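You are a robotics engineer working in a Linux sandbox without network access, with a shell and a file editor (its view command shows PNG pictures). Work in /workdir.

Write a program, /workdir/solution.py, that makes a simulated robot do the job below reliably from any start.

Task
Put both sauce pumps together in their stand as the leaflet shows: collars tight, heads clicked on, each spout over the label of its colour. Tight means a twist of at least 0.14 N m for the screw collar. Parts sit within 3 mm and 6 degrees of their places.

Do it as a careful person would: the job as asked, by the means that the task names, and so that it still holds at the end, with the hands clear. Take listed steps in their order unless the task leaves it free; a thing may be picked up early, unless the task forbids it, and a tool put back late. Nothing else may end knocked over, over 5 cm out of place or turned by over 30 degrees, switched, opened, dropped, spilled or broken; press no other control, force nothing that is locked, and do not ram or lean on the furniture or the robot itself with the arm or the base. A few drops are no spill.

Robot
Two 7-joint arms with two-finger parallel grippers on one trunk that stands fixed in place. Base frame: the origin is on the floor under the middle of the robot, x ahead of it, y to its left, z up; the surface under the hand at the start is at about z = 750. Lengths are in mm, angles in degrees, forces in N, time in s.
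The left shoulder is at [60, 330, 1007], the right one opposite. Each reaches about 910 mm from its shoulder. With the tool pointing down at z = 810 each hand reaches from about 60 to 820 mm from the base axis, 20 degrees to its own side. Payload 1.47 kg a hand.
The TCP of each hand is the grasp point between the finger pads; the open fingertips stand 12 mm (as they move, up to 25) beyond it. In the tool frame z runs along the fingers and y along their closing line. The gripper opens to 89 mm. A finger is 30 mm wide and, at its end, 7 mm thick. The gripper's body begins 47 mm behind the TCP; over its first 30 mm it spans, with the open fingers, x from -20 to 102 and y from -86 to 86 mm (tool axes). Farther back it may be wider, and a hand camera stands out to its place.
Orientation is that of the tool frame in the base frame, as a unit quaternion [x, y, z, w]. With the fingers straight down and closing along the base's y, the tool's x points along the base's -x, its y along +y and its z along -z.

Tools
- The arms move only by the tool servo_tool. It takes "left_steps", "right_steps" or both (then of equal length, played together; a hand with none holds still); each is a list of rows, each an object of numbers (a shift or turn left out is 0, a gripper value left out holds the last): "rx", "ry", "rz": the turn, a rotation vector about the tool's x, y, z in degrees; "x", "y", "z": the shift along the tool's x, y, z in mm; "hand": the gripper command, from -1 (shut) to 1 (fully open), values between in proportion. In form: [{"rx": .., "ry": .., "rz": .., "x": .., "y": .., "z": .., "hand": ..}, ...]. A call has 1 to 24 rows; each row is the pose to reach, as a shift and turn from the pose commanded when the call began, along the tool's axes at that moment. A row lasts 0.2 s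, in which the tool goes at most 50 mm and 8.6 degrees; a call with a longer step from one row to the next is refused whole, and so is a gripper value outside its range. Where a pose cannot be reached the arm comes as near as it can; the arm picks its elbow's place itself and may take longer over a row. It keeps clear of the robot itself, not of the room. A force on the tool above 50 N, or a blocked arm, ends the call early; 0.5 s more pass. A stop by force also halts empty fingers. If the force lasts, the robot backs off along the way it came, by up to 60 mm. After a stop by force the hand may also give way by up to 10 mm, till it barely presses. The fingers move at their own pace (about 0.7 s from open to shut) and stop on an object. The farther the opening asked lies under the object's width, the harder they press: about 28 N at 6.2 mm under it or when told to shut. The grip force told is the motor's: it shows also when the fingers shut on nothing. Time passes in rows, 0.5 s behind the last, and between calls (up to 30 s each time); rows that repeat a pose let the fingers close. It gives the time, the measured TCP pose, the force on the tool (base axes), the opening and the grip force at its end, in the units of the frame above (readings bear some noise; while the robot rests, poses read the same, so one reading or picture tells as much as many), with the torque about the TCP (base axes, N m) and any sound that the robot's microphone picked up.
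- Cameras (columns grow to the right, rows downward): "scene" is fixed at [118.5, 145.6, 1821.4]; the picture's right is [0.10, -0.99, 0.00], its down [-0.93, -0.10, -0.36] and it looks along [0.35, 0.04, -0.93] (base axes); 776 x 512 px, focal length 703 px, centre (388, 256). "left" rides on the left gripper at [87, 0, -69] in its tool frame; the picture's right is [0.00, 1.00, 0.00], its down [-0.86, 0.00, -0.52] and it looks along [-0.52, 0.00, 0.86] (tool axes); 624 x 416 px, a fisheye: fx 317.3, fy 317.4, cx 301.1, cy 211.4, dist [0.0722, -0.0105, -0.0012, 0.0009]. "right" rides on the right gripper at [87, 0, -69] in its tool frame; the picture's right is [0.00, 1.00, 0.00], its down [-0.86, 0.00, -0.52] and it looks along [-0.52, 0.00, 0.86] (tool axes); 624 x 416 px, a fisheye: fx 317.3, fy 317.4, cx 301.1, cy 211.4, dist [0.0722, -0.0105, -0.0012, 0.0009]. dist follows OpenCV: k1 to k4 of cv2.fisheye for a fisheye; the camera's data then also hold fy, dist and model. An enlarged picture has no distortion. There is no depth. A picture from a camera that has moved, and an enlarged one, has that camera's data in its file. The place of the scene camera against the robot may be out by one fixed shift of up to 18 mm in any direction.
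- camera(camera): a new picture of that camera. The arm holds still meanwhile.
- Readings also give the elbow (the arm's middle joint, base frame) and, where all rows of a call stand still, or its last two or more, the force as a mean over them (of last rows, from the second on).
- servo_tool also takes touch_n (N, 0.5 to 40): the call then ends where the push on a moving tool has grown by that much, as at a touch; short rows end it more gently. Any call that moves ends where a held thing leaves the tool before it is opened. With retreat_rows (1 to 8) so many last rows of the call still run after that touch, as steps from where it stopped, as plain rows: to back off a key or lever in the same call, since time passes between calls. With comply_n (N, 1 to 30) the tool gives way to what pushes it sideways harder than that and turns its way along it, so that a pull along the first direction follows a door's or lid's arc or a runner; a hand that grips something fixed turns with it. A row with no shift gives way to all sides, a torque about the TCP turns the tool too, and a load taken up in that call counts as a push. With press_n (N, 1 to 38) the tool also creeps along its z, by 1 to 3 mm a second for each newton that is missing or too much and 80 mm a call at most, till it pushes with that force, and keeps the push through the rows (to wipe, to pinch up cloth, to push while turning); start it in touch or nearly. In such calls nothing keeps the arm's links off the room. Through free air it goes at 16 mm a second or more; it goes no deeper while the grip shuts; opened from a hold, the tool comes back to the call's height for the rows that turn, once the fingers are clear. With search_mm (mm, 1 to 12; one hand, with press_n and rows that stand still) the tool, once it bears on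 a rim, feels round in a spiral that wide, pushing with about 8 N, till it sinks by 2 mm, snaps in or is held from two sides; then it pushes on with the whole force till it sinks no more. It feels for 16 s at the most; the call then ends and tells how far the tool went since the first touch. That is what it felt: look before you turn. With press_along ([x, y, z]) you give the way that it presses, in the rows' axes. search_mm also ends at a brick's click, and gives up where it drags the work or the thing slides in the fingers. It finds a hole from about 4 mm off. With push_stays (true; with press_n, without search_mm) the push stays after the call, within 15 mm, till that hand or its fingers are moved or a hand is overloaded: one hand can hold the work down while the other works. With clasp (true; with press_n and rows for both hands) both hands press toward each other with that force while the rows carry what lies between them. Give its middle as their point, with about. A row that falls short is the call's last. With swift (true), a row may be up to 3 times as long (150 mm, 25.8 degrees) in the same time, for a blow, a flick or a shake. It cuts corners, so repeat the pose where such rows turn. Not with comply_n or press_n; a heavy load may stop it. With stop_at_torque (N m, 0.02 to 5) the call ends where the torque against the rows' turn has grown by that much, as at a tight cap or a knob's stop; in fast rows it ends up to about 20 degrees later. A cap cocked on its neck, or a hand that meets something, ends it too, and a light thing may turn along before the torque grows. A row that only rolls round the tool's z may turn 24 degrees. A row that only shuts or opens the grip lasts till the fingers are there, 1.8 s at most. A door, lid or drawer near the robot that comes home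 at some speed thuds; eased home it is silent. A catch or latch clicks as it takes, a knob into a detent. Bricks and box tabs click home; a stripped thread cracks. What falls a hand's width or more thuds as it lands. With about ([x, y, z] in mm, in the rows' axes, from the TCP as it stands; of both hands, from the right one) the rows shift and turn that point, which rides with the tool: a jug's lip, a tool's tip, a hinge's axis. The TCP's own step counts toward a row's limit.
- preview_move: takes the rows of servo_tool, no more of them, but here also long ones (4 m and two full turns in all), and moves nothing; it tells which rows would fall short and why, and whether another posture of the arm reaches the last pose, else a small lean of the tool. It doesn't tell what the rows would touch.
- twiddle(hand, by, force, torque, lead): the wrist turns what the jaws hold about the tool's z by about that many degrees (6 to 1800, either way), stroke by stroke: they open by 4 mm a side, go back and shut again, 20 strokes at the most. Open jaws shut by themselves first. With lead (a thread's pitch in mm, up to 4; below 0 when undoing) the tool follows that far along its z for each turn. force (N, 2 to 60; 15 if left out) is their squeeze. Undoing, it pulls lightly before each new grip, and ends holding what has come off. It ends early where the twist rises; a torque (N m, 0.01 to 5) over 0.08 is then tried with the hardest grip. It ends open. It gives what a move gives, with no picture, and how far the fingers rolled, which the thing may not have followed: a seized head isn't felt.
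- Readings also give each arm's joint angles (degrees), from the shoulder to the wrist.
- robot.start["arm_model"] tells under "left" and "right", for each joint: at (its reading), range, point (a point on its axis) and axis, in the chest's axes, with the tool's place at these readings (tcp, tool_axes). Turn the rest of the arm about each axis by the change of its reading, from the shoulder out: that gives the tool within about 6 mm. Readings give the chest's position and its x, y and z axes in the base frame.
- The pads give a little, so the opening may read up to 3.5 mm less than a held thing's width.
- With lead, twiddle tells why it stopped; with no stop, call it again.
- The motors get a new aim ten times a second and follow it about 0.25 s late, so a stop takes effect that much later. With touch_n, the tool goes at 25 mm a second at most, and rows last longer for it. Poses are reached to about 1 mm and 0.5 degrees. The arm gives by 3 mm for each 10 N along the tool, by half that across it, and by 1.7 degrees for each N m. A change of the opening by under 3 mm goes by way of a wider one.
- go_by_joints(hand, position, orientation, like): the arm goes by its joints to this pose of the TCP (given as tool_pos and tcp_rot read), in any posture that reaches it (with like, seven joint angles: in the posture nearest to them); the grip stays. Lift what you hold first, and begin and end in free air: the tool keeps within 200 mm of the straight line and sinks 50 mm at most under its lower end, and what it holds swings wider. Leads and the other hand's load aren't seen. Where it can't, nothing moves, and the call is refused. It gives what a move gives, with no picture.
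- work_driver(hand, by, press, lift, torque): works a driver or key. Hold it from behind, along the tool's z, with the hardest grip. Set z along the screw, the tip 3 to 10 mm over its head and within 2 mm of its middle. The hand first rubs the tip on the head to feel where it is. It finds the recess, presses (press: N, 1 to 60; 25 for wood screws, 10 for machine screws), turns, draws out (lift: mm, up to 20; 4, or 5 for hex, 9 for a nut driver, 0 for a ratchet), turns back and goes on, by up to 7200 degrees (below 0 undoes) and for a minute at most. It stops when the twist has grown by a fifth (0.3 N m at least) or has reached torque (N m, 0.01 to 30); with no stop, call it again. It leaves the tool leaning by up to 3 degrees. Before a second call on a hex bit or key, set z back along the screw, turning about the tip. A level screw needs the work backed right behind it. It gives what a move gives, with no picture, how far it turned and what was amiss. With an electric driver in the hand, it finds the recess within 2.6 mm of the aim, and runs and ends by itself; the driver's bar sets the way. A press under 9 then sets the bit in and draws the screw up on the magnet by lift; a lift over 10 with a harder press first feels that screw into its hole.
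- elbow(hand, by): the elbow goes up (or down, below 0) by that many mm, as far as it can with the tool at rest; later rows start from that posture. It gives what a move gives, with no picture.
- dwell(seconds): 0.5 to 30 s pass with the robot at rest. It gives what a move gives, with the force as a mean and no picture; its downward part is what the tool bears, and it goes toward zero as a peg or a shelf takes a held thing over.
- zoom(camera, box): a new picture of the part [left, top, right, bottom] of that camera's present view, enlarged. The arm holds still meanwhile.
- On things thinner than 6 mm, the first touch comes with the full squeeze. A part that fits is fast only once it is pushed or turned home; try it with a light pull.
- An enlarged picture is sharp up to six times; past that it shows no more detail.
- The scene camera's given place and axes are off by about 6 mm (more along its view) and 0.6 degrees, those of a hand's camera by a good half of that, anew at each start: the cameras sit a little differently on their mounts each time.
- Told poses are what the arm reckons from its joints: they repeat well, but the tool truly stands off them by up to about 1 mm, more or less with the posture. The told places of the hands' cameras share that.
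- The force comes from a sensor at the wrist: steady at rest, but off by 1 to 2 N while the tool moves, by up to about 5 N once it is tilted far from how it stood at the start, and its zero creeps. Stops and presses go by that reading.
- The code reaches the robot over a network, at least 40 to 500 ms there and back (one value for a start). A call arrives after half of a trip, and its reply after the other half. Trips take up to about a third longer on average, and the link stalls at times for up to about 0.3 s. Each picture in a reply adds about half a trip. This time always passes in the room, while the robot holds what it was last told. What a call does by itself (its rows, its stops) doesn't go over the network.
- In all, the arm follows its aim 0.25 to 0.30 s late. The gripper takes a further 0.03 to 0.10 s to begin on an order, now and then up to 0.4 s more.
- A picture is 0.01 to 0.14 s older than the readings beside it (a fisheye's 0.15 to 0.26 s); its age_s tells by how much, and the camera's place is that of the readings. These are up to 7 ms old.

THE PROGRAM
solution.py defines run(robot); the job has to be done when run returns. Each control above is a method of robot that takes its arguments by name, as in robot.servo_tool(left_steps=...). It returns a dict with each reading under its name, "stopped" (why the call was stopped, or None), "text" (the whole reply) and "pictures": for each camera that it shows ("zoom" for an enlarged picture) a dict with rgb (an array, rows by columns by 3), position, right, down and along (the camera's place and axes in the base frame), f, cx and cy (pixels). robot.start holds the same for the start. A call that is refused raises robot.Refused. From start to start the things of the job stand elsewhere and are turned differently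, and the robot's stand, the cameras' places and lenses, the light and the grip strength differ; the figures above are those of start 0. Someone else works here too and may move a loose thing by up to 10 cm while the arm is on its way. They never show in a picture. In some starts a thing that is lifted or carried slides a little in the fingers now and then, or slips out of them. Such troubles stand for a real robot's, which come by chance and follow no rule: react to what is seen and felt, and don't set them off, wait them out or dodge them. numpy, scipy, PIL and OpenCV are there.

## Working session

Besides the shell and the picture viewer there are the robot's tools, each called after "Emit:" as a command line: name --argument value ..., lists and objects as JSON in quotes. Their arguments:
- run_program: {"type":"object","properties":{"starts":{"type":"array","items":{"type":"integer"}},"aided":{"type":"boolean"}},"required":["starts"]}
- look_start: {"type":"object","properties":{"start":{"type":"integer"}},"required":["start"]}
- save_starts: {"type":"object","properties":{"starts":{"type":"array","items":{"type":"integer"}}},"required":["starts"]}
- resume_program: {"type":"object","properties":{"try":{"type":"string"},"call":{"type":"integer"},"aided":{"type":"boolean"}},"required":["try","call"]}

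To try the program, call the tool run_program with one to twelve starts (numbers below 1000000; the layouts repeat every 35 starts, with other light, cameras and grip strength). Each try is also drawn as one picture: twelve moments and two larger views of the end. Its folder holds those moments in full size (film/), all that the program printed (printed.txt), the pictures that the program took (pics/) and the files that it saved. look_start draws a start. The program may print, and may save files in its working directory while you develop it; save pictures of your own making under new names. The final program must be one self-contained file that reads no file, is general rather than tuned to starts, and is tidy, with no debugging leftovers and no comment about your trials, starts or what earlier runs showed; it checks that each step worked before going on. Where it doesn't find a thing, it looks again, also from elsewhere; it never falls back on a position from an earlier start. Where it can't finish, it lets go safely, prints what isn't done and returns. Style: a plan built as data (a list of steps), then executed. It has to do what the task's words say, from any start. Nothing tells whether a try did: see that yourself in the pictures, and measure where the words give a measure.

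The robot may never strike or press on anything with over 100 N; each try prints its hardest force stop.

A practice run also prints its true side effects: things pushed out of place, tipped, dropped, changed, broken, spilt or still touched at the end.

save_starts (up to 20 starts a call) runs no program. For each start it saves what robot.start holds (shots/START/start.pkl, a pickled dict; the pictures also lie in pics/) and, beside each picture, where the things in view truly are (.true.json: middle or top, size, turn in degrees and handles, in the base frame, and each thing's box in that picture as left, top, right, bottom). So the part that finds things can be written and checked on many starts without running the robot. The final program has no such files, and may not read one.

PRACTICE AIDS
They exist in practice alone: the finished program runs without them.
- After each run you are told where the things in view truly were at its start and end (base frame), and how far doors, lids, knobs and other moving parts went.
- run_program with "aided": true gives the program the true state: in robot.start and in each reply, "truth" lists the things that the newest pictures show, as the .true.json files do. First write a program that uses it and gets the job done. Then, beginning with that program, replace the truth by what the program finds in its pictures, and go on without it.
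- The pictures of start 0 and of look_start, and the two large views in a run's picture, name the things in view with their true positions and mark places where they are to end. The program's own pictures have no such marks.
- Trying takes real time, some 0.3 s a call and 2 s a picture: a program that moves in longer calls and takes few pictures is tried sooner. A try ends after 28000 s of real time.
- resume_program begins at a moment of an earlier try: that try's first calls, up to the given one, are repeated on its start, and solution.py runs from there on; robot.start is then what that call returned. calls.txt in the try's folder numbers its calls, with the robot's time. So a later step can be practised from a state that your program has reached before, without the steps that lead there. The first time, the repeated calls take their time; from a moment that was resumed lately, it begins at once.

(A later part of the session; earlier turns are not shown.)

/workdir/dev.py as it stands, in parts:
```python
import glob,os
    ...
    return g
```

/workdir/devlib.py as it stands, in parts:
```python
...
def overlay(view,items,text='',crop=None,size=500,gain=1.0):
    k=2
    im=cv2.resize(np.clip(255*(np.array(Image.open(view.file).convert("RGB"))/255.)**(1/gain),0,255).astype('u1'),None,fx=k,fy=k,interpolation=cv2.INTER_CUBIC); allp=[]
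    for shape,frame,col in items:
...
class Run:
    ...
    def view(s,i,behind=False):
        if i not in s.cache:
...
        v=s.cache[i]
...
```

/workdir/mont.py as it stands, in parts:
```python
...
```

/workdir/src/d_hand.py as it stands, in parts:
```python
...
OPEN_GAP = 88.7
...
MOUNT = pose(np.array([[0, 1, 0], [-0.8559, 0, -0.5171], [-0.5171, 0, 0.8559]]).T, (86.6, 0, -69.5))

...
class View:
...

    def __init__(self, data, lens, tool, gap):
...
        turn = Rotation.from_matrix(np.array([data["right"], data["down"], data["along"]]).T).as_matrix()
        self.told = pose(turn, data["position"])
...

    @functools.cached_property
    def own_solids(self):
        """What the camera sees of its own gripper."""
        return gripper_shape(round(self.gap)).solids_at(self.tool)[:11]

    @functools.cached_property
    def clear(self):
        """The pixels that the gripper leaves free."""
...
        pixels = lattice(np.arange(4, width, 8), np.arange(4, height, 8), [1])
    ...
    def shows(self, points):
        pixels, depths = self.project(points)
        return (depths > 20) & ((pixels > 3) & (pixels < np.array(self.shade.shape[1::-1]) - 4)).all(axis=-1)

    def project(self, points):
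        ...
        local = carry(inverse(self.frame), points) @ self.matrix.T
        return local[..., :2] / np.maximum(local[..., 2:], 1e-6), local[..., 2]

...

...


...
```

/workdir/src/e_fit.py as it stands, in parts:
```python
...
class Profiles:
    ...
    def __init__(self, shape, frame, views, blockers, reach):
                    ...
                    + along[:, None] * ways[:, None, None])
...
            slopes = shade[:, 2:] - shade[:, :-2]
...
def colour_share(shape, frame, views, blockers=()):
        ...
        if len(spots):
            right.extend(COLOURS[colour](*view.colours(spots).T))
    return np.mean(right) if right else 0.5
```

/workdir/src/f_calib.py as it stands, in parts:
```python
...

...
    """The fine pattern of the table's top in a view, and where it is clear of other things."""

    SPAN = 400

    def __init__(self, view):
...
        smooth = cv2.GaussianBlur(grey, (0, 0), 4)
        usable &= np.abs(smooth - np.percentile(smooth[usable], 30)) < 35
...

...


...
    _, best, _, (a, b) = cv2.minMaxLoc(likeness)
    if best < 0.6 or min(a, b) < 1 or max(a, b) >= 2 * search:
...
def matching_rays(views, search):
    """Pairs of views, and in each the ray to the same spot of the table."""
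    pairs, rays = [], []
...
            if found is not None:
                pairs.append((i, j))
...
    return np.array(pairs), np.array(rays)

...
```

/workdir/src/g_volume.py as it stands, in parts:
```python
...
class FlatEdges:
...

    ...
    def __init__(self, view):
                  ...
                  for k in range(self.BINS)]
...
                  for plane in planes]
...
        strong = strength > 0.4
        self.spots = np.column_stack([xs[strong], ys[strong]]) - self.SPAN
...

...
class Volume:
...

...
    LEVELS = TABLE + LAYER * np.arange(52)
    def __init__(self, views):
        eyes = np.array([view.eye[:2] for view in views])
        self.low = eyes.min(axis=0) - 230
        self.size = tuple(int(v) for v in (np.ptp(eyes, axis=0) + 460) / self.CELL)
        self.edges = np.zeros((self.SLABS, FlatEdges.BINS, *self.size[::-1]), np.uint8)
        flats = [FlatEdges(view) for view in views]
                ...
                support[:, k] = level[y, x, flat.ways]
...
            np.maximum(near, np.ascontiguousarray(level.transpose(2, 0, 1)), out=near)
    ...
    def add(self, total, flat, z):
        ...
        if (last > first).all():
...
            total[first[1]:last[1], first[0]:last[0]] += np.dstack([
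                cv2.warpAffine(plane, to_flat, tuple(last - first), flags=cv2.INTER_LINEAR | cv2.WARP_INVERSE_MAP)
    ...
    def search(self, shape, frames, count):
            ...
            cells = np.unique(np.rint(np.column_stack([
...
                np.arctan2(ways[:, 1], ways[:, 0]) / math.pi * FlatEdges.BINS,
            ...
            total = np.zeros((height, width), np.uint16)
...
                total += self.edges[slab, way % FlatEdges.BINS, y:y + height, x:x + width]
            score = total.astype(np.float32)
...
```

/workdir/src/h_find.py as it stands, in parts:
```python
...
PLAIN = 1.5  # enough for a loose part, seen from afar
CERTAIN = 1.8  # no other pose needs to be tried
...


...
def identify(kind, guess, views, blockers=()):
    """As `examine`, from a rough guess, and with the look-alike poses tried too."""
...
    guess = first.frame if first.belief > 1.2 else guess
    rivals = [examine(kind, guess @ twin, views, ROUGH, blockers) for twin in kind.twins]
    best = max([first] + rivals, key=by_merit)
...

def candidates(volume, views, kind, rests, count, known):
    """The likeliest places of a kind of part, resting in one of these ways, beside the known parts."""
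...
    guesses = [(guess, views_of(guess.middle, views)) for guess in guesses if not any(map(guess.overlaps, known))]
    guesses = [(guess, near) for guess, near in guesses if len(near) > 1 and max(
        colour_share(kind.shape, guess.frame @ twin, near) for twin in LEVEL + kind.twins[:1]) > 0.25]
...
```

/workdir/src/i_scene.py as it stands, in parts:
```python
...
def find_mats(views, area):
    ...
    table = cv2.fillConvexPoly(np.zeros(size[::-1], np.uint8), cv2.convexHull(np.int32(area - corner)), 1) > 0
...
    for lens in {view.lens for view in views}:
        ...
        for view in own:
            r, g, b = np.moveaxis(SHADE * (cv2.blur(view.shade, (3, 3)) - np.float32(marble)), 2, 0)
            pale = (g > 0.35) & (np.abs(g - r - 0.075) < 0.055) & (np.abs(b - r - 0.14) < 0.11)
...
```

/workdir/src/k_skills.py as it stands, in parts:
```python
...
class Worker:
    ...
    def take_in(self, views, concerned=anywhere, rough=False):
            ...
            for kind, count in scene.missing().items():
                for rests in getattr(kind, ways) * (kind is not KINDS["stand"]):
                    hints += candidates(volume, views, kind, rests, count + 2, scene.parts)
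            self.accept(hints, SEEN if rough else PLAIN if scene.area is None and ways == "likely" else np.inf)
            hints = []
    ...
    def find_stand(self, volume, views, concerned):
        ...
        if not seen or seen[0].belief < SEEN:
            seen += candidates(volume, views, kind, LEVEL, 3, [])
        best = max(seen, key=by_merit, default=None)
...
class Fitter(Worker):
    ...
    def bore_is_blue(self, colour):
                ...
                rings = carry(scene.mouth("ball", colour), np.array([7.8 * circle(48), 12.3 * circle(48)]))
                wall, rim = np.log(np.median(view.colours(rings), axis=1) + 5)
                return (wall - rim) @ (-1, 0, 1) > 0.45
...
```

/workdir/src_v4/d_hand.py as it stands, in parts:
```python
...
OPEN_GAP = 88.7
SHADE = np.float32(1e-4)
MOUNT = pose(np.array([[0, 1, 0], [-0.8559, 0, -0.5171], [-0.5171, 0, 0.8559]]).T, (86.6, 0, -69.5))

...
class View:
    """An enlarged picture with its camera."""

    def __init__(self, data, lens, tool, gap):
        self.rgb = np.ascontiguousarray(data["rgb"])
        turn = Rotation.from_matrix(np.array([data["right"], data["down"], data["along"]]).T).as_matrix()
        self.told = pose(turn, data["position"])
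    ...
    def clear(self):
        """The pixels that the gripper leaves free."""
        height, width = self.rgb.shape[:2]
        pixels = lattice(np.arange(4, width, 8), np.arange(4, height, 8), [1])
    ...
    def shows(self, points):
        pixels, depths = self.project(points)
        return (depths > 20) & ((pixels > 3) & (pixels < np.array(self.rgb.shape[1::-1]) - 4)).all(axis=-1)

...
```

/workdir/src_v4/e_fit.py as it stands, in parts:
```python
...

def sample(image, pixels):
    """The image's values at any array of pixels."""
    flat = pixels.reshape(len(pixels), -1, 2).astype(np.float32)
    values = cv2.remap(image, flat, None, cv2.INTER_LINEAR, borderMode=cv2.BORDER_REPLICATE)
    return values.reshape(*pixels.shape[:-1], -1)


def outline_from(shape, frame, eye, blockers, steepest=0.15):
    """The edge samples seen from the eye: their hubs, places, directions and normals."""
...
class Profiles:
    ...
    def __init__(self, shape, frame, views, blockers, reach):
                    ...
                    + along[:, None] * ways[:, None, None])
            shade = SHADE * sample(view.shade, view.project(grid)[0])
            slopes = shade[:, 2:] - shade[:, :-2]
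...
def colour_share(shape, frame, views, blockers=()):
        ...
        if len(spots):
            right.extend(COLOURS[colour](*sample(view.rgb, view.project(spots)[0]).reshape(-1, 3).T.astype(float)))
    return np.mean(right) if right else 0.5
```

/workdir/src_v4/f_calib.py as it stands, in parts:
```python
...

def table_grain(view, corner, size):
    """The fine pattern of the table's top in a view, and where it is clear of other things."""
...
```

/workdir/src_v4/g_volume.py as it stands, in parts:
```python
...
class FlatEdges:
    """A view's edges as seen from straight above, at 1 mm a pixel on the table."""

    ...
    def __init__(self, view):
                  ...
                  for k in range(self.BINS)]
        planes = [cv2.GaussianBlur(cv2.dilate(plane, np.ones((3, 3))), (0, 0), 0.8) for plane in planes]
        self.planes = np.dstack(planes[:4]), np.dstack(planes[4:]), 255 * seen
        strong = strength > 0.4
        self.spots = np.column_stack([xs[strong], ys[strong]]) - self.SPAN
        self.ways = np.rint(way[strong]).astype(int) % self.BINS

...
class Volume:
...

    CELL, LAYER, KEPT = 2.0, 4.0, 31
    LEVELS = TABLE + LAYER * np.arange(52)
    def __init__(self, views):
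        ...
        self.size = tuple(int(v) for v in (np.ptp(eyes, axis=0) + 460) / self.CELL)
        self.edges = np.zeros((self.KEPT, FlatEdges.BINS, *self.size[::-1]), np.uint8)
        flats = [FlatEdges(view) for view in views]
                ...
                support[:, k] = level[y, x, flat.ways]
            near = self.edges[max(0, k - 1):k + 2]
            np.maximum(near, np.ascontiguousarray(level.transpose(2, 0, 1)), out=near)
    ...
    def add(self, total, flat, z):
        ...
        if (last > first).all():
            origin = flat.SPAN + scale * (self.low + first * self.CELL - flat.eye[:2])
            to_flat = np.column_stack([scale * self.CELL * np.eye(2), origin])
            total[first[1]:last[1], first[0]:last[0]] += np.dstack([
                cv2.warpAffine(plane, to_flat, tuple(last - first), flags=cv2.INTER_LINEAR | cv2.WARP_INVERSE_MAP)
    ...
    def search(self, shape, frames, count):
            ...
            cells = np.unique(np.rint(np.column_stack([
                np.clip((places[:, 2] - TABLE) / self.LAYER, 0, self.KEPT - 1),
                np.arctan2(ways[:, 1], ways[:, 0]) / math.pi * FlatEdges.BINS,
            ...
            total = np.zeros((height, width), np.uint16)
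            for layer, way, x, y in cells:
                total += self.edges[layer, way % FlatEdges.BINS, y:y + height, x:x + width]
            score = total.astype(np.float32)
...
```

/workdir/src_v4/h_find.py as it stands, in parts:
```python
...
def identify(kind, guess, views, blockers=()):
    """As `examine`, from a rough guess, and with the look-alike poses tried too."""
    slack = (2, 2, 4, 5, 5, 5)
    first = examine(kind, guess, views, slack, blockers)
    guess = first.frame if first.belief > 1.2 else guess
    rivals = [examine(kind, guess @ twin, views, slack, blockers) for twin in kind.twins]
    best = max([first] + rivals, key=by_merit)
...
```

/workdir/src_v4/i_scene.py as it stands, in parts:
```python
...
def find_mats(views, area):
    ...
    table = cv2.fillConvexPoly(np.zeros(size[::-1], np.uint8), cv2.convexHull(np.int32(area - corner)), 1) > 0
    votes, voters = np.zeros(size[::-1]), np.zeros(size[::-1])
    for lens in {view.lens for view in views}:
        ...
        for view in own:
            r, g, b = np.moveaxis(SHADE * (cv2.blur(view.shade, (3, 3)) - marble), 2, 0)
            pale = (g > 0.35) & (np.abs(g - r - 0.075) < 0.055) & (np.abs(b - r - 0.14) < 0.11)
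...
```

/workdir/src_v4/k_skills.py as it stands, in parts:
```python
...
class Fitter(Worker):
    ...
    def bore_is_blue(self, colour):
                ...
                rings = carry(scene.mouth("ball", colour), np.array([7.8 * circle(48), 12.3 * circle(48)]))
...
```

```bash
cd /workdir; python3 - <<'E'
import re
def sub(f,a,b,n=1):
    s=open(f).read(); assert s.count(a)>=1,(f,a); 
    if n: assert s.count(a)==n,(f,a,s.count(a))
    open(f,'w').write(s.replace(a,b))
d='src/d_hand.py'
sub(d,'SHADE = np.float32(1e-4)\n','SHADE = np.float32(math.log(267 / 12) / 255)\n')
sub(d,'''    """An enlarged picture with its camera."""

    def __init__(self, data, lens, tool, gap):
        self.rgb = np.ascontiguousarray(data["rgb"])
''','''    """An enlarged picture with its camera.  Its shade is the logarithm of the brightness, in steps of SHADE."""

    def __init__(self, data, lens, tool, gap):
        self.shade = np.rint(cv2.GaussianBlur(np.log1p(data["rgb"] / np.float32(12)), (0, 0), 0.7) / SHADE).astype(np.uint8)
''')
sub(d,'''    @functools.cached_property
    def shade(self):
        """The logarithm of the brightness, in steps of SHADE."""
        return (cv2.GaussianBlur(np.log(self.rgb.astype(np.float32) + 12), (0, 0), 0.7) / SHADE).astype(np.uint16)

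''','')
sub(d,'height, width = self.rgb.shape[:2]','height, width = self.shade.shape[:2]')
sub(d,'np.array(self.rgb.shape[1::-1])','np.array(self.shade.shape[1::-1])')
sub(d,'''        return local[..., :2] / np.maximum(local[..., 2:], 1e-6), local[..., 2]
''','''        return local[..., :2] / np.maximum(local[..., 2:], 1e-6), local[..., 2]

    def shades(self, points):
        """The logarithm of the red, green and blue seen at any array of points."""
        pixels = self.project(points)[0].reshape(len(points), -1, 2).astype(np.float32)
        values = cv2.remap(self.shade, pixels, None, cv2.INTER_LINEAR, borderMode=cv2.BORDER_REPLICATE)
        return SHADE * values.reshape(points.shape)

    def colours(self, points):
        return 12 * np.expm1(self.shades(points))
''')
e='src/e_fit.py'
sub(e,'''def sample(image, pixels):
    """The image's values at any array of pixels."""
    flat = pixels.reshape(len(pixels), -1, 2).astype(np.float32)
    values = cv2.remap(image, flat, None, cv2.INTER_LINEAR, borderMode=cv2.BORDER_REPLICATE)
    return values.reshape(*pixels.shape[:-1], -1)


''','')
sub(e,'shade = SHADE * sample(view.shade, view.project(grid)[0])','shade = view.shades(grid)')
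sub(e,'COLOURS[colour](*sample(view.rgb, view.project(spots)[0]).reshape(-1, 3).T.astype(float))','COLOURS[colour](*view.colours(spots).T)')
sub('src/k_skills.py','np.log(np.median(sample(view.rgb, view.project(rings)[0]), axis=1) + 5)','np.log(np.median(view.colours(rings), axis=1) + 5)')
f='src/f_calib.py'
s=open(f).read()
a=s.index('def table_grain'); b=s.index('def match_patch')
s=s[:a]+'''class Grain:
    """The fine pattern of the table's top in a view, and where it is clear of other things."""

    SPAN = 400

    def __init__(self, view):
        self.corner, size = np.rint(view.eye[:2]).astype(int) - self.SPAN, (2 * self.SPAN,) * 2
        self.to_ray = inverse(view.matrix) @ view.plane_map((0, 0))
        grey = view.flatten(12 * np.expm1(SHADE * view.shade[..., 1]), self.corner, size)
        xs, ys = np.meshgrid(*(np.arange(-self.SPAN, self.SPAN),) * 2)
        usable = (view.flatten(view.clear, self.corner, size) > 0) & (np.hypot(xs, ys) < self.SPAN - 20)
        smooth = cv2.GaussianBlur(grey, (0, 0), 4)
        usable &= np.abs(smooth - np.percentile(smooth[usable], 30)) < 35
        self.pattern = ((cv2.GaussianBlur(grey, (0, 0), 1.0) - smooth) / (smooth + 10)).astype(np.float16)
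        usable = np.argwhere(cv2.erode(usable.astype(np.uint8), np.ones((49, 49))).T) + self.corner
        self.spots = set(map(tuple, usable[(usable % 20 == 0).all(axis=1)]))

    def patch(self, spot, half):
        x, y = spot - self.corner
        return self.pattern[y - half:y + half + 1, x - half:x + half + 1].astype(np.float32)


'''+s[b:]
a=s.index('def match_patch'); b=s.index('    _, best, _, (a, b)')
s=s[:a]+'''def match_patch(first, second, spot, search):
    """How far the pattern round a spot lies shifted in another view, or None."""
    likeness = cv2.matchTemplate(second.patch(spot, 20 + search), first.patch(spot, 20), cv2.TM_CCOEFF_NORMED)
'''+s[b:]
a=s.index('    eyes = np.array([view.eye[:2] for view in views])'); b=s.index('    return np.array(pairs), np.array(rays)')
s=s[:a]+'''    pairs, rays = [], []
    for (i, first), (j, second) in itertools.combinations(enumerate(map(Grain, views)), 2):
        for spot in first.spots & second.spots:
            found = match_patch(first, second, spot, search)
            if found is not None:
                pairs.append((i, j))
                rays.append((first.to_ray @ (*spot, 1), second.to_ray @ (*(spot + found), 1)))
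'''+s[b:]
open(f,'w').write(s)
g='src/g_volume.py'
sub(g,'''    """A view's edges as seen from straight above, at 1 mm a pixel on the table."""''','''    """A view's edges as seen from straight above: maps at 2 mm a pixel on the table, and a list of the strong ones."""''')
sub(g,'''        planes = [cv2.GaussianBlur(cv2.dilate(plane, np.ones((3, 3))), (0, 0), 0.8) for plane in planes]
        self.planes = np.dstack(planes[:4]), np.dstack(planes[4:]), 255 * seen
''','''        planes = [cv2.resize(cv2.dilate(plane, np.ones((3, 3))), (self.SPAN,) * 2, interpolation=cv2.INTER_AREA)
                  for plane in planes]
        self.planes = np.dstack(planes[:4]), np.dstack(planes[4:]), 255 * seen[::2, ::2]
''')
sub(g,'self.ways = np.rint(way[strong]).astype(int) % self.BINS','self.ways = np.rint(way[strong]).astype(np.int8) % self.BINS')
sub(g,'''            origin = flat.SPAN + scale * (self.low + first * self.CELL - flat.eye[:2])
            to_flat = np.column_stack([scale * self.CELL * np.eye(2), origin])
''','''            origin = flat.SPAN - 0.5 + scale * (self.low + first * self.CELL - flat.eye[:2])
            to_flat = np.column_stack([scale * self.CELL * np.eye(2), origin]) / 2
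''')
sub(g,'CELL, LAYER, KEPT = 2.0, 4.0, 31','CELL, LAYER, SLABS = 2.0, 4.0, 20  # a slab is two layers thick')
sub(g,'np.zeros((self.KEPT, FlatEdges.BINS','np.zeros((self.SLABS, FlatEdges.BINS')
sub(g,'near = self.edges[max(0, k - 1):k + 2]','near = self.edges[max(0, (k - 1) // 2):(k + 1) // 2 + 1]')
sub(g,'np.clip((places[:, 2] - TABLE) / self.LAYER, 0, self.KEPT - 1),','np.clip((places[:, 2] - TABLE) / self.LAYER / 2 - 0.25, 0, self.SLABS - 1),')
sub(g,'''            for layer, way, x, y in cells:
                total += self.edges[layer,''','''            for slab, way, x, y in cells:
                total += self.edges[slab,''')
i='src/i_scene.py'
sub(i,'SHADE * (cv2.blur(view.shade, (3, 3)) - marble)','SHADE * (cv2.blur(view.shade, (3, 3)) - np.float32(marble))')
sub(i,'votes, voters = np.zeros(size[::-1]), np.zeros(size[::-1])','votes, voters = np.zeros((2, *size[::-1]), np.uint8)')
h='src/h_find.py'
s=open(h).read()
a=s.index('def candidates')
s=s[:a]+'''def candidates(volume, views, kind, rests, count, known):
    """The likeliest places of a kind of part, resting in one of these ways, beside the known parts."""
    guesses = [Part(kind, frame) for frame in volume.search(kind.shape, kind.guesses(rests), 24)]
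    guesses = [(guess, views_of(guess.middle, views)) for guess in guesses if not any(map(guess.overlaps, known))]
    guesses = [(guess, near) for guess, near in guesses if len(near) > 1 and max(
        colour_share(kind.shape, guess.frame @ twin, near) for twin in LEVEL + kind.twins[:1]) > 0.25]
    rough = [(examine(kind, guess.frame, near[:3], ROUGH, known), near) for guess, near in guesses[:count + 7]]
    rough.sort(key=lambda pair: -pair[0].belief)
    return [identify(kind, guess.frame, near, known) for guess, near in rough[:count] if guess.belief > 0.3]
'''
s=s.replace('''    slack = (2, 2, 4, 5, 5, 5)
    first = examine(kind, guess, views, slack, blockers)''','''    first = examine(kind, guess, views, ROUGH, blockers)''').replace('examine(kind, guess @ twin, views, slack, blockers) for twin in kind.twins]','examine(kind, guess @ twin, views, ROUGH, blockers) for twin in kind.twins]')
s=s.replace('CERTAIN = 1.8  # no other pose needs to be tried\n','CERTAIN = 1.8  # no other pose needs to be tried\nROUGH = (2, 2, 4, 5, 5, 5)  # how far a first guess may be out\n')
open(h,'w').write(s)
sub('devlib.py',"""            r=s.R['views'][i]; v=View.__new__(View); v.__dict__.update(r); v.lens=s.lens[r['side']]; v.index=i
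            v.rgb=np.array(Image.open(s.files[i]).convert('RGB')); s.cache[i]=v""","""            r=s.R['views'][i]; v=View.__new__(View); v.__dict__.update(r); v.lens=s.lens[r['side']]; v.index=i; v.file=s.files[i]
            v.shade=np.rint(cv2.GaussianBlur(np.log1p(np.array(Image.open(v.file).convert('RGB'))/np.float32(12)),(0,0),0.7)/SHADE).astype(np.uint8); s.cache[i]=v""")
sub('devlib.py','(view.rgb/255.)','(np.array(Image.open(view.file).convert("RGB"))/255.)')
E
cat > t_cal2.py <<'E'
from devlib import *
import resource
for run in sys.argv[1:]:
    R=Run(run); V=[R.view(i) for i in R.R['scenes'][1]['views']]
    old={s:l.offset for s,l in R.lens.items()}
    for l in R.lens.values(): l.offset=np.eye(4)
    t0=time.time(); ok=calibrate(V)
    print(run,ok,f'{time.time()-t0:.1f}s',resource.getrusage(resource.RUSAGE_SELF).ru_maxrss//1024,[( (inverse(old[s])@l.offset)[:3,3],turn_of(inverse(old[s])@l.offset)) for s,l in R.lens.items()])
    m=find_mats(V,R.R['scenes'][-1]['area']); print('   mats',[x.mean(0) for x in m],[x.mean(0) for x in R.R['scenes'][-1]['mats']])
E
export OMP_NUM_THREADS=1 OPENBLAS_NUM_THREADS=1; python3 t_cal2.py 019_start9 019_start10 019_start20 019_start21 018_start0
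```

```text
019_start9 True 6.4s 193 [(array([-0.06,  0.03,  0.01]), array([0.  , 0.01, 0.01])), (array([-0.12, -0.05,  0.02]), array([-0.01,  0.01,  0.01]))]
   mats [array([523.01, 376.16]), array([ 504.48, -230.97])] [array([522.99, 376.16]), array([ 504.47, -230.98])]
019_start10 True 7.9s 202 [(array([-0.12, -0.16, -0.02]), array([-0.02,  0.01,  0.  ])), (array([-0.3 , -0.13,  0.13]), array([-0.02,  0.04,  0.01]))]
   mats [array([686.32, 450.03]), array([ 669.2 , -109.83])] [array([686.42, 450.  ]), array([ 669.2 , -109.33])]
019_start20 True 3.9s 202 [(array([ 0.07, -0.11, -0.03]), array([-0.01, -0.01, -0.  ])), (array([-3.9 ,  4.25, -1.25]), array([ 0.03, -0.09,  0.95]))]
   mats [array([551.42, 324.04])] [array([136.92, 728.54]), array([551.42, 324.04])]
019_start21 True 8.0s 208 [(array([-0.07,  0.03,  0.02]), array([0.  , 0.  , 0.01])), (array([ 0.1 , -0.  ,  0.02]), array([ 0.  , -0.01,  0.  ]))]
   mats [array([528.16, 502.45]), array([520.39, -59.95])] [array([528.38, 502.5 ]), array([520.39, -59.95])]
018_start0 True 9.4s 208 [(array([-0.  ,  0.09,  0.03]), array([0.01, 0.  , 0.  ])), (array([-0.08,  0.04,  0.03]), array([0.01, 0.01, 0.  ]))]
   mats [array([531.6 , 523.64]), array([519.1 , -59.83])] [array([531.6 , 523.64]), array([519.1 , -59.83])]
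```

```bash
cd /workdir; export OMP_NUM_THREADS=1 OPENBLAS_NUM_THREADS=1; (python3 t_recall.py a > v/rec_a1.txt 2>&1 &) ; timeout 570 python3 t_recall.py b > v/rec_b1.txt 2>&1; sleep 3; cat v/rec_a1.txt v/rec_b1.txt
```

```text
017_start3:1 10+130s 262MB cloud 4119 sta0.0 jar2.2#3 jar2.1 lid2.2 lid2.5 bar1.5 bar1.2 bal1.9 bal2.5 spr1.4 spr1.4 plu1.4#3 plu1.2#2 col1.7 col1.9 red2.5 gre2.4 G red1.9 red1.8 gre1.7 gre1.7 jar1.5
017_start4:2 34+175s 347MB cloud 6013 sta2.1 jar1.9 jar2.2 lid2.2 lid1.4 bar1.7 bar1.6 bal2.1#4 bal1.8#5 spr0.9 spr0.8 plu1.6 plu1.5 col1.7#2 col1.9 red2.1 gre2.2 G red1.5 red1.5 gre1.4 gre1.4 col1.3
017_start5:1 15+151s 347MB cloud 3631 sta0.0 jar1.9 jar2.3 lid2.2 lid2.1 bar2.3 bar2.0 bal2.3#3 bal2.4 spr2.4 spr1.8 plu1.9 plu1.7#2 col2.1 col2.2 red2.9 gre2.9 G gre1.9 gre1.9 red1.8 red1.8 col1.5
019_start10:1 12+129s 262MB cloud 2531 sta2.2 jar2.2#6 jar2.5 lid2.5 lid2.4 bar2.2 bar2.3 bal2.3 bal2.1 spr1.9 spr1.7 plu2.0 plu1.5#3 col1.9 col2.2 red2.6 gre2.6 G col2.1 red2.0 red1.9 jar1.9 gre1.9
019_start14:1 15+196s 276MB cloud 2880 sta0.0 jar2.4 jar2.6 lid2.4 lid2.4 bar2.7 bar2.0 bal1.8#2 bal2.1#3 spr1.7 spr1.8 plu2.0 plu1.9 col2.3 col2.2 red2.7 gre2.8 G gre1.9 gre1.9 red1.8 col1.7 red1.6
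019_start18:1 13+197s 276MB cloud 3969 sta2.1 jar2.3 jar2.1 lid2.5 lid2.1 bar1.9 bar2.1 bal1.4#3 bal2.0#4 spr1.4 spr1.9 plu1.6 plu1.8#2 col2.4 col2.1 red2.5 gre2.1 G red1.7 red1.7 gre1.5 gre1.5 col1.5
```

```bash
cd /workdir; pkill -f t_recall; cat > ed.py <<'E'
def sub(f,a,b,n=1):
    f=f if '/' in f or '.' in f else __import__('glob').glob(f'/workdir/src/{f}_*.py')[0]
    s=open(f).read(); assert s.count(a)>=1,(f,a)
    if n: assert s.count(a)==n,(f,a,s.count(a))
    open(f,'w').write(s.replace(a,b))
def block(f,start,end,new):
    f=f if '/' in f or '.' in f else __import__('glob').glob(f'/workdir/src/{f}_*.py')[0]
    s=open(f).read(); assert s.count(start)==1,(f,start,s.count(start)); a=s.index(start); b=s.index(end,a+1) if end else len(s)
    open(f,'w').write(s[:a]+new+s[b:])
E
python3 - <<'E'
from ed import *
block('h','def candidates',None,'''def leads(volume, views, kind, rests, known):
    """Poses that suit the volume's edges and the colours, the best first, each with the views that show it."""
    for frame in volume.search(kind.shape, kind.guesses(rests), 24):
        guess = Part(kind, frame)
        near = views_of(guess.middle, views)
        if len(near) > 1 and not any(map(guess.overlaps, known)):
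            if any(colour_share(kind.shape, frame @ twin, near) > 0.25 for twin in LEVEL + kind.twins[:1]):
                yield frame, near


def candidates(volume, views, kind, groups, count, known):
    """The likeliest places of `count` parts of a kind, resting in one of these ways, beside the known parts."""
    found, plain = [], []
    for rests in groups:
        for rank, (frame, near) in enumerate(leads(volume, views, kind, rests, known)):
            if rank >= count + (2 if len(plain) >= count else 8):
                break
            found.append(identify(kind, frame, near, known))
            if found[-1].belief >= PLAIN and not any(map(found[-1].overlaps, plain)):
                plain.append(found[-1])
    return found
''')
sub('k','''                for rests in getattr(kind, ways) * (kind is not KINDS["stand"]):
                    hints += candidates(volume, views, kind, rests, count + 2, scene.parts)
''','''                if kind is not KINDS["stand"]:
                    hints += candidates(volume, views, kind, getattr(kind, ways), count, scene.parts)
''')
sub('k','candidates(volume, views, kind, LEVEL, 3, [])','candidates(volume, views, kind, kind.likely, 1, [])')
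block('t_recall.py','        for rests in kind.likely+','        out+=','''        groups=kind.likely+(kind.unlikely if any(3<t['tilt']<80 or t['tilt']>100 for t in mine) else [])
        hints=candidates(vol,V,kind,groups,kind.count,stand if kind.name!='stand' else [])
        best=[(max([h.belief for h in hints if np.linalg.norm(h.middle-t['centre'])<8],default=0),0) for t in mine]
        ghosts+=[(round(h.belief,1),kind.name[:3]) for h in hints if h.belief>.8 and all(np.linalg.norm(h.middle-t['centre'])>40 for t in T)]
''')
E
export OMP_NUM_THREADS=1 OPENBLAS_NUM_THREADS=1; (python3 t_recall.py 019_start20:2 017_start3:1 018_start2:2 > v/rec_a1.txt 2>&1 &) ; timeout 400 python3 t_recall.py 019_start21:2 019_start14:1 017_start4:2 > v/rec_b1.txt 2>&1; sleep 3; cat v/rec_a1.txt v/rec_b1.txt; python3 - <<'E'
from devlib import *
R=Run('019_start20')
print([(v['side'][0],v['told'][:2,3].round().tolist()) for v in R.R['views'][:24]])
print({s:(o[:3,3],turn_of(o)) for s,o in R.R['offsets'].items()})
print(sum(v['side']=='right' for v in R.R['views']))
E
grep -c "pick.*right" runs/019_start20/log.txt
```

```text
019_start20:2 19+105s 317MB cloud 4784 sta2.2 jar2.1 jar2.4 lid2.1 lid1.9 bar2.3 bar2.0 bal2.5 bal2.2 spr1.5 spr1.5 plu2.0 plu1.8 col2.0 col2.1 red2.5 gre2.4 G gre1.7 col1.0 col1.0 bar0.8
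017_start3:1 18+104s 317MB cloud 4119 sta2.1 jar1.2 jar2.1 lid2.1 lid2.5 bar1.5 bar1.2 bal2.0 bal2.4 spr1.4 spr1.5 plu1.4 plu1.2 col1.7 col1.9 red2.5 gre2.4 G jar1.5 jar1.1 col1.0 col0.9
018_start2:2 23+100s 320MB cloud 5349 sta2.1 jar1.6 jar2.1 lid2.2 lid2.5 bar1.4 bar1.3 bal2.5 bal2.4 spr1.6 spr1.4 plu2.0 plu1.9 col2.0 col1.6 red2.3 gre2.4 G red1.5 jar1.5 col1.1 col1.1 col1.1
019_start21:2 23+99s 347MB cloud 5945 sta2.1 jar2.1 jar2.3 lid2.6 lid2.7 bar1.9 bar1.4 bal2.8 bal1.2 spr2.3 spr2.3 plu1.3 plu1.9 col2.1 col2.2 red1.6 gre2.3 G col1.4 jar1.1 jar1.1 bar1.0 bar0.8
019_start14:1 18+109s 347MB cloud 2880 sta2.1 jar2.4 jar2.6 lid2.4 lid2.4 bar2.7 bar1.7 bal1.8 bal2.1 spr1.8 spr1.8 plu2.0 plu1.9 col2.3 col2.2 red2.7 gre2.7 G gre1.9 red1.8 jar1.0 col1.0 bar0.8
017_start4:2 23+118s 353MB cloud 6013 sta2.1 jar1.9 jar2.2 lid2.2 lid1.4 bar1.7 bar1.6 bal2.1 bal1.9 spr0.8 spr0.8 plu1.6 plu1.5 col1.7 col1.9 red2.1 gre2.2 G red1.5 col1.3 lid0.9 bar0.9
[('l', [303.0, 576.0]), ('l', [298.0, 369.0]), ('l', [477.0, 466.0]), ('l', [468.0, 272.0]), ('l', [328.0, 175.0]), ('r', [308.0, -368.0]), ('r', [335.0, -209.0]), ('r', [482.0, -278.0]), ('r', [494.0, -491.0]), ('r', [305.0, -6.0]), ('l', [506.0, 676.0]), ('l', [637.0, 591.0]), ('l', [642.0, 374.0]), ('l', [655.0, 198.0]), ('l', [479.0, 92.0]), ('l', [495.0, 109.0]), ('l', [547.0, 337.0]), ('l', [639.0, 348.0]), ('l', [585.0, 576.0]), ('l', [613.0, 347.0]), ('l', [557.0, 574.0]), ('l', [669.0, 72.0]), ('l', [721.0, 300.0]), ('l', [798.0, 272.0])]
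{'left': (array([ 0.46,  0.93, -0.46]), array([-0.28,  0.07,  0.43])), 'right': (array([ 4.7 , -3.92,  3.68]), array([-0.59,  0.26, -0.52]))}
6
0
```

```bash
cd /workdir; top -bn1 | head -12; cat > t_cal3.py <<'E'
from devlib import *
for run in sys.argv[1:]:
    R=Run(run); V=[R.view(i) for i in R.R['scenes'][1]['views']]
    for l in R.lens.values(): l.offset=np.eye(4)
    calibrate(V); pairs,rays=matching_rays(V,4)
    side=np.array([v.side for v in V])[pairs]
    fr=np.array([v.frame for v in V])[pairs]; ways,eyes=np.einsum("nkij,nkj->nki", fr[..., :3, :3], rays), fr[..., :3, 3]
    sp=eyes[..., :2] + ways[..., :2] * (TABLE - eyes[..., 2:]) / ways[..., 2:]; e=np.linalg.norm(sp[:,0]-sp[:,1],axis=1)
    print(run,{s:(int(((side==s).any(1)&(e<.6)).sum()),int((side==s).any(1).sum())) for s in('left','right')})
E
export OMP_NUM_THREADS=1 OPENBLAS_NUM_THREADS=1; python3 t_cal3.py 019_start20 019_start9 019_start10 019_start14 017_start3 017_start4
```

```text
top - 00:44:57 up  9:24,  0 users,  load average: 0.83, 1.35, 1.00
Tasks: 78 total, 2 running, 76 sleep, 0 d-sleep, 0 stopped, 0 zombie
%Cpu(s):  0.0 us,  2.1 sy,  0.0 ni, 85.1 id,  2.1 wa,  0.0 hi,  0.0 si, 10.6 st 
MiB Mem :   3984.7 total,   3446.6 free,    356.2 used,    410.8 buff/cache     
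MiB Swap:      0.0 total,      0.0 free,      0.0 used.   3628.6 avail Mem 

  PID USER      PR  NI    VIRT    RES    SHR S  %CPU  %MEM     TIME+ COMMAND
    1 root      10 -10   66464  13848   9920 S   0.0   0.3   2:21.18 process_a+
    2 root      20   0       0      0      0 S   0.0   0.0   0:00.01 kthreadd
    3 root      20   0       0      0      0 S   0.0   0.0   0:00.00 pool_work+
    4 root       0 -20       0      0      0 I   0.0   0.0   0:00.00 kworker/R+
    5 root       0 -20       0      0      0 I   0.0   0.0   0:00.00 kworker/R+
019_start20 {'left': (303, 387), 'right': (17, 19)}
019_start9 {'left': (891, 1412), 'right': (673, 1268)}
019_start10 {'left': (886, 1230), 'right': (700, 1111)}
019_start14 {'left': (743, 1171), 'right': (870, 1121)}
017_start3 {'left': (621, 800), 'right': (827, 1038)}
017_start4 {'left': (730, 1123), 'right': (400, 854)}
```

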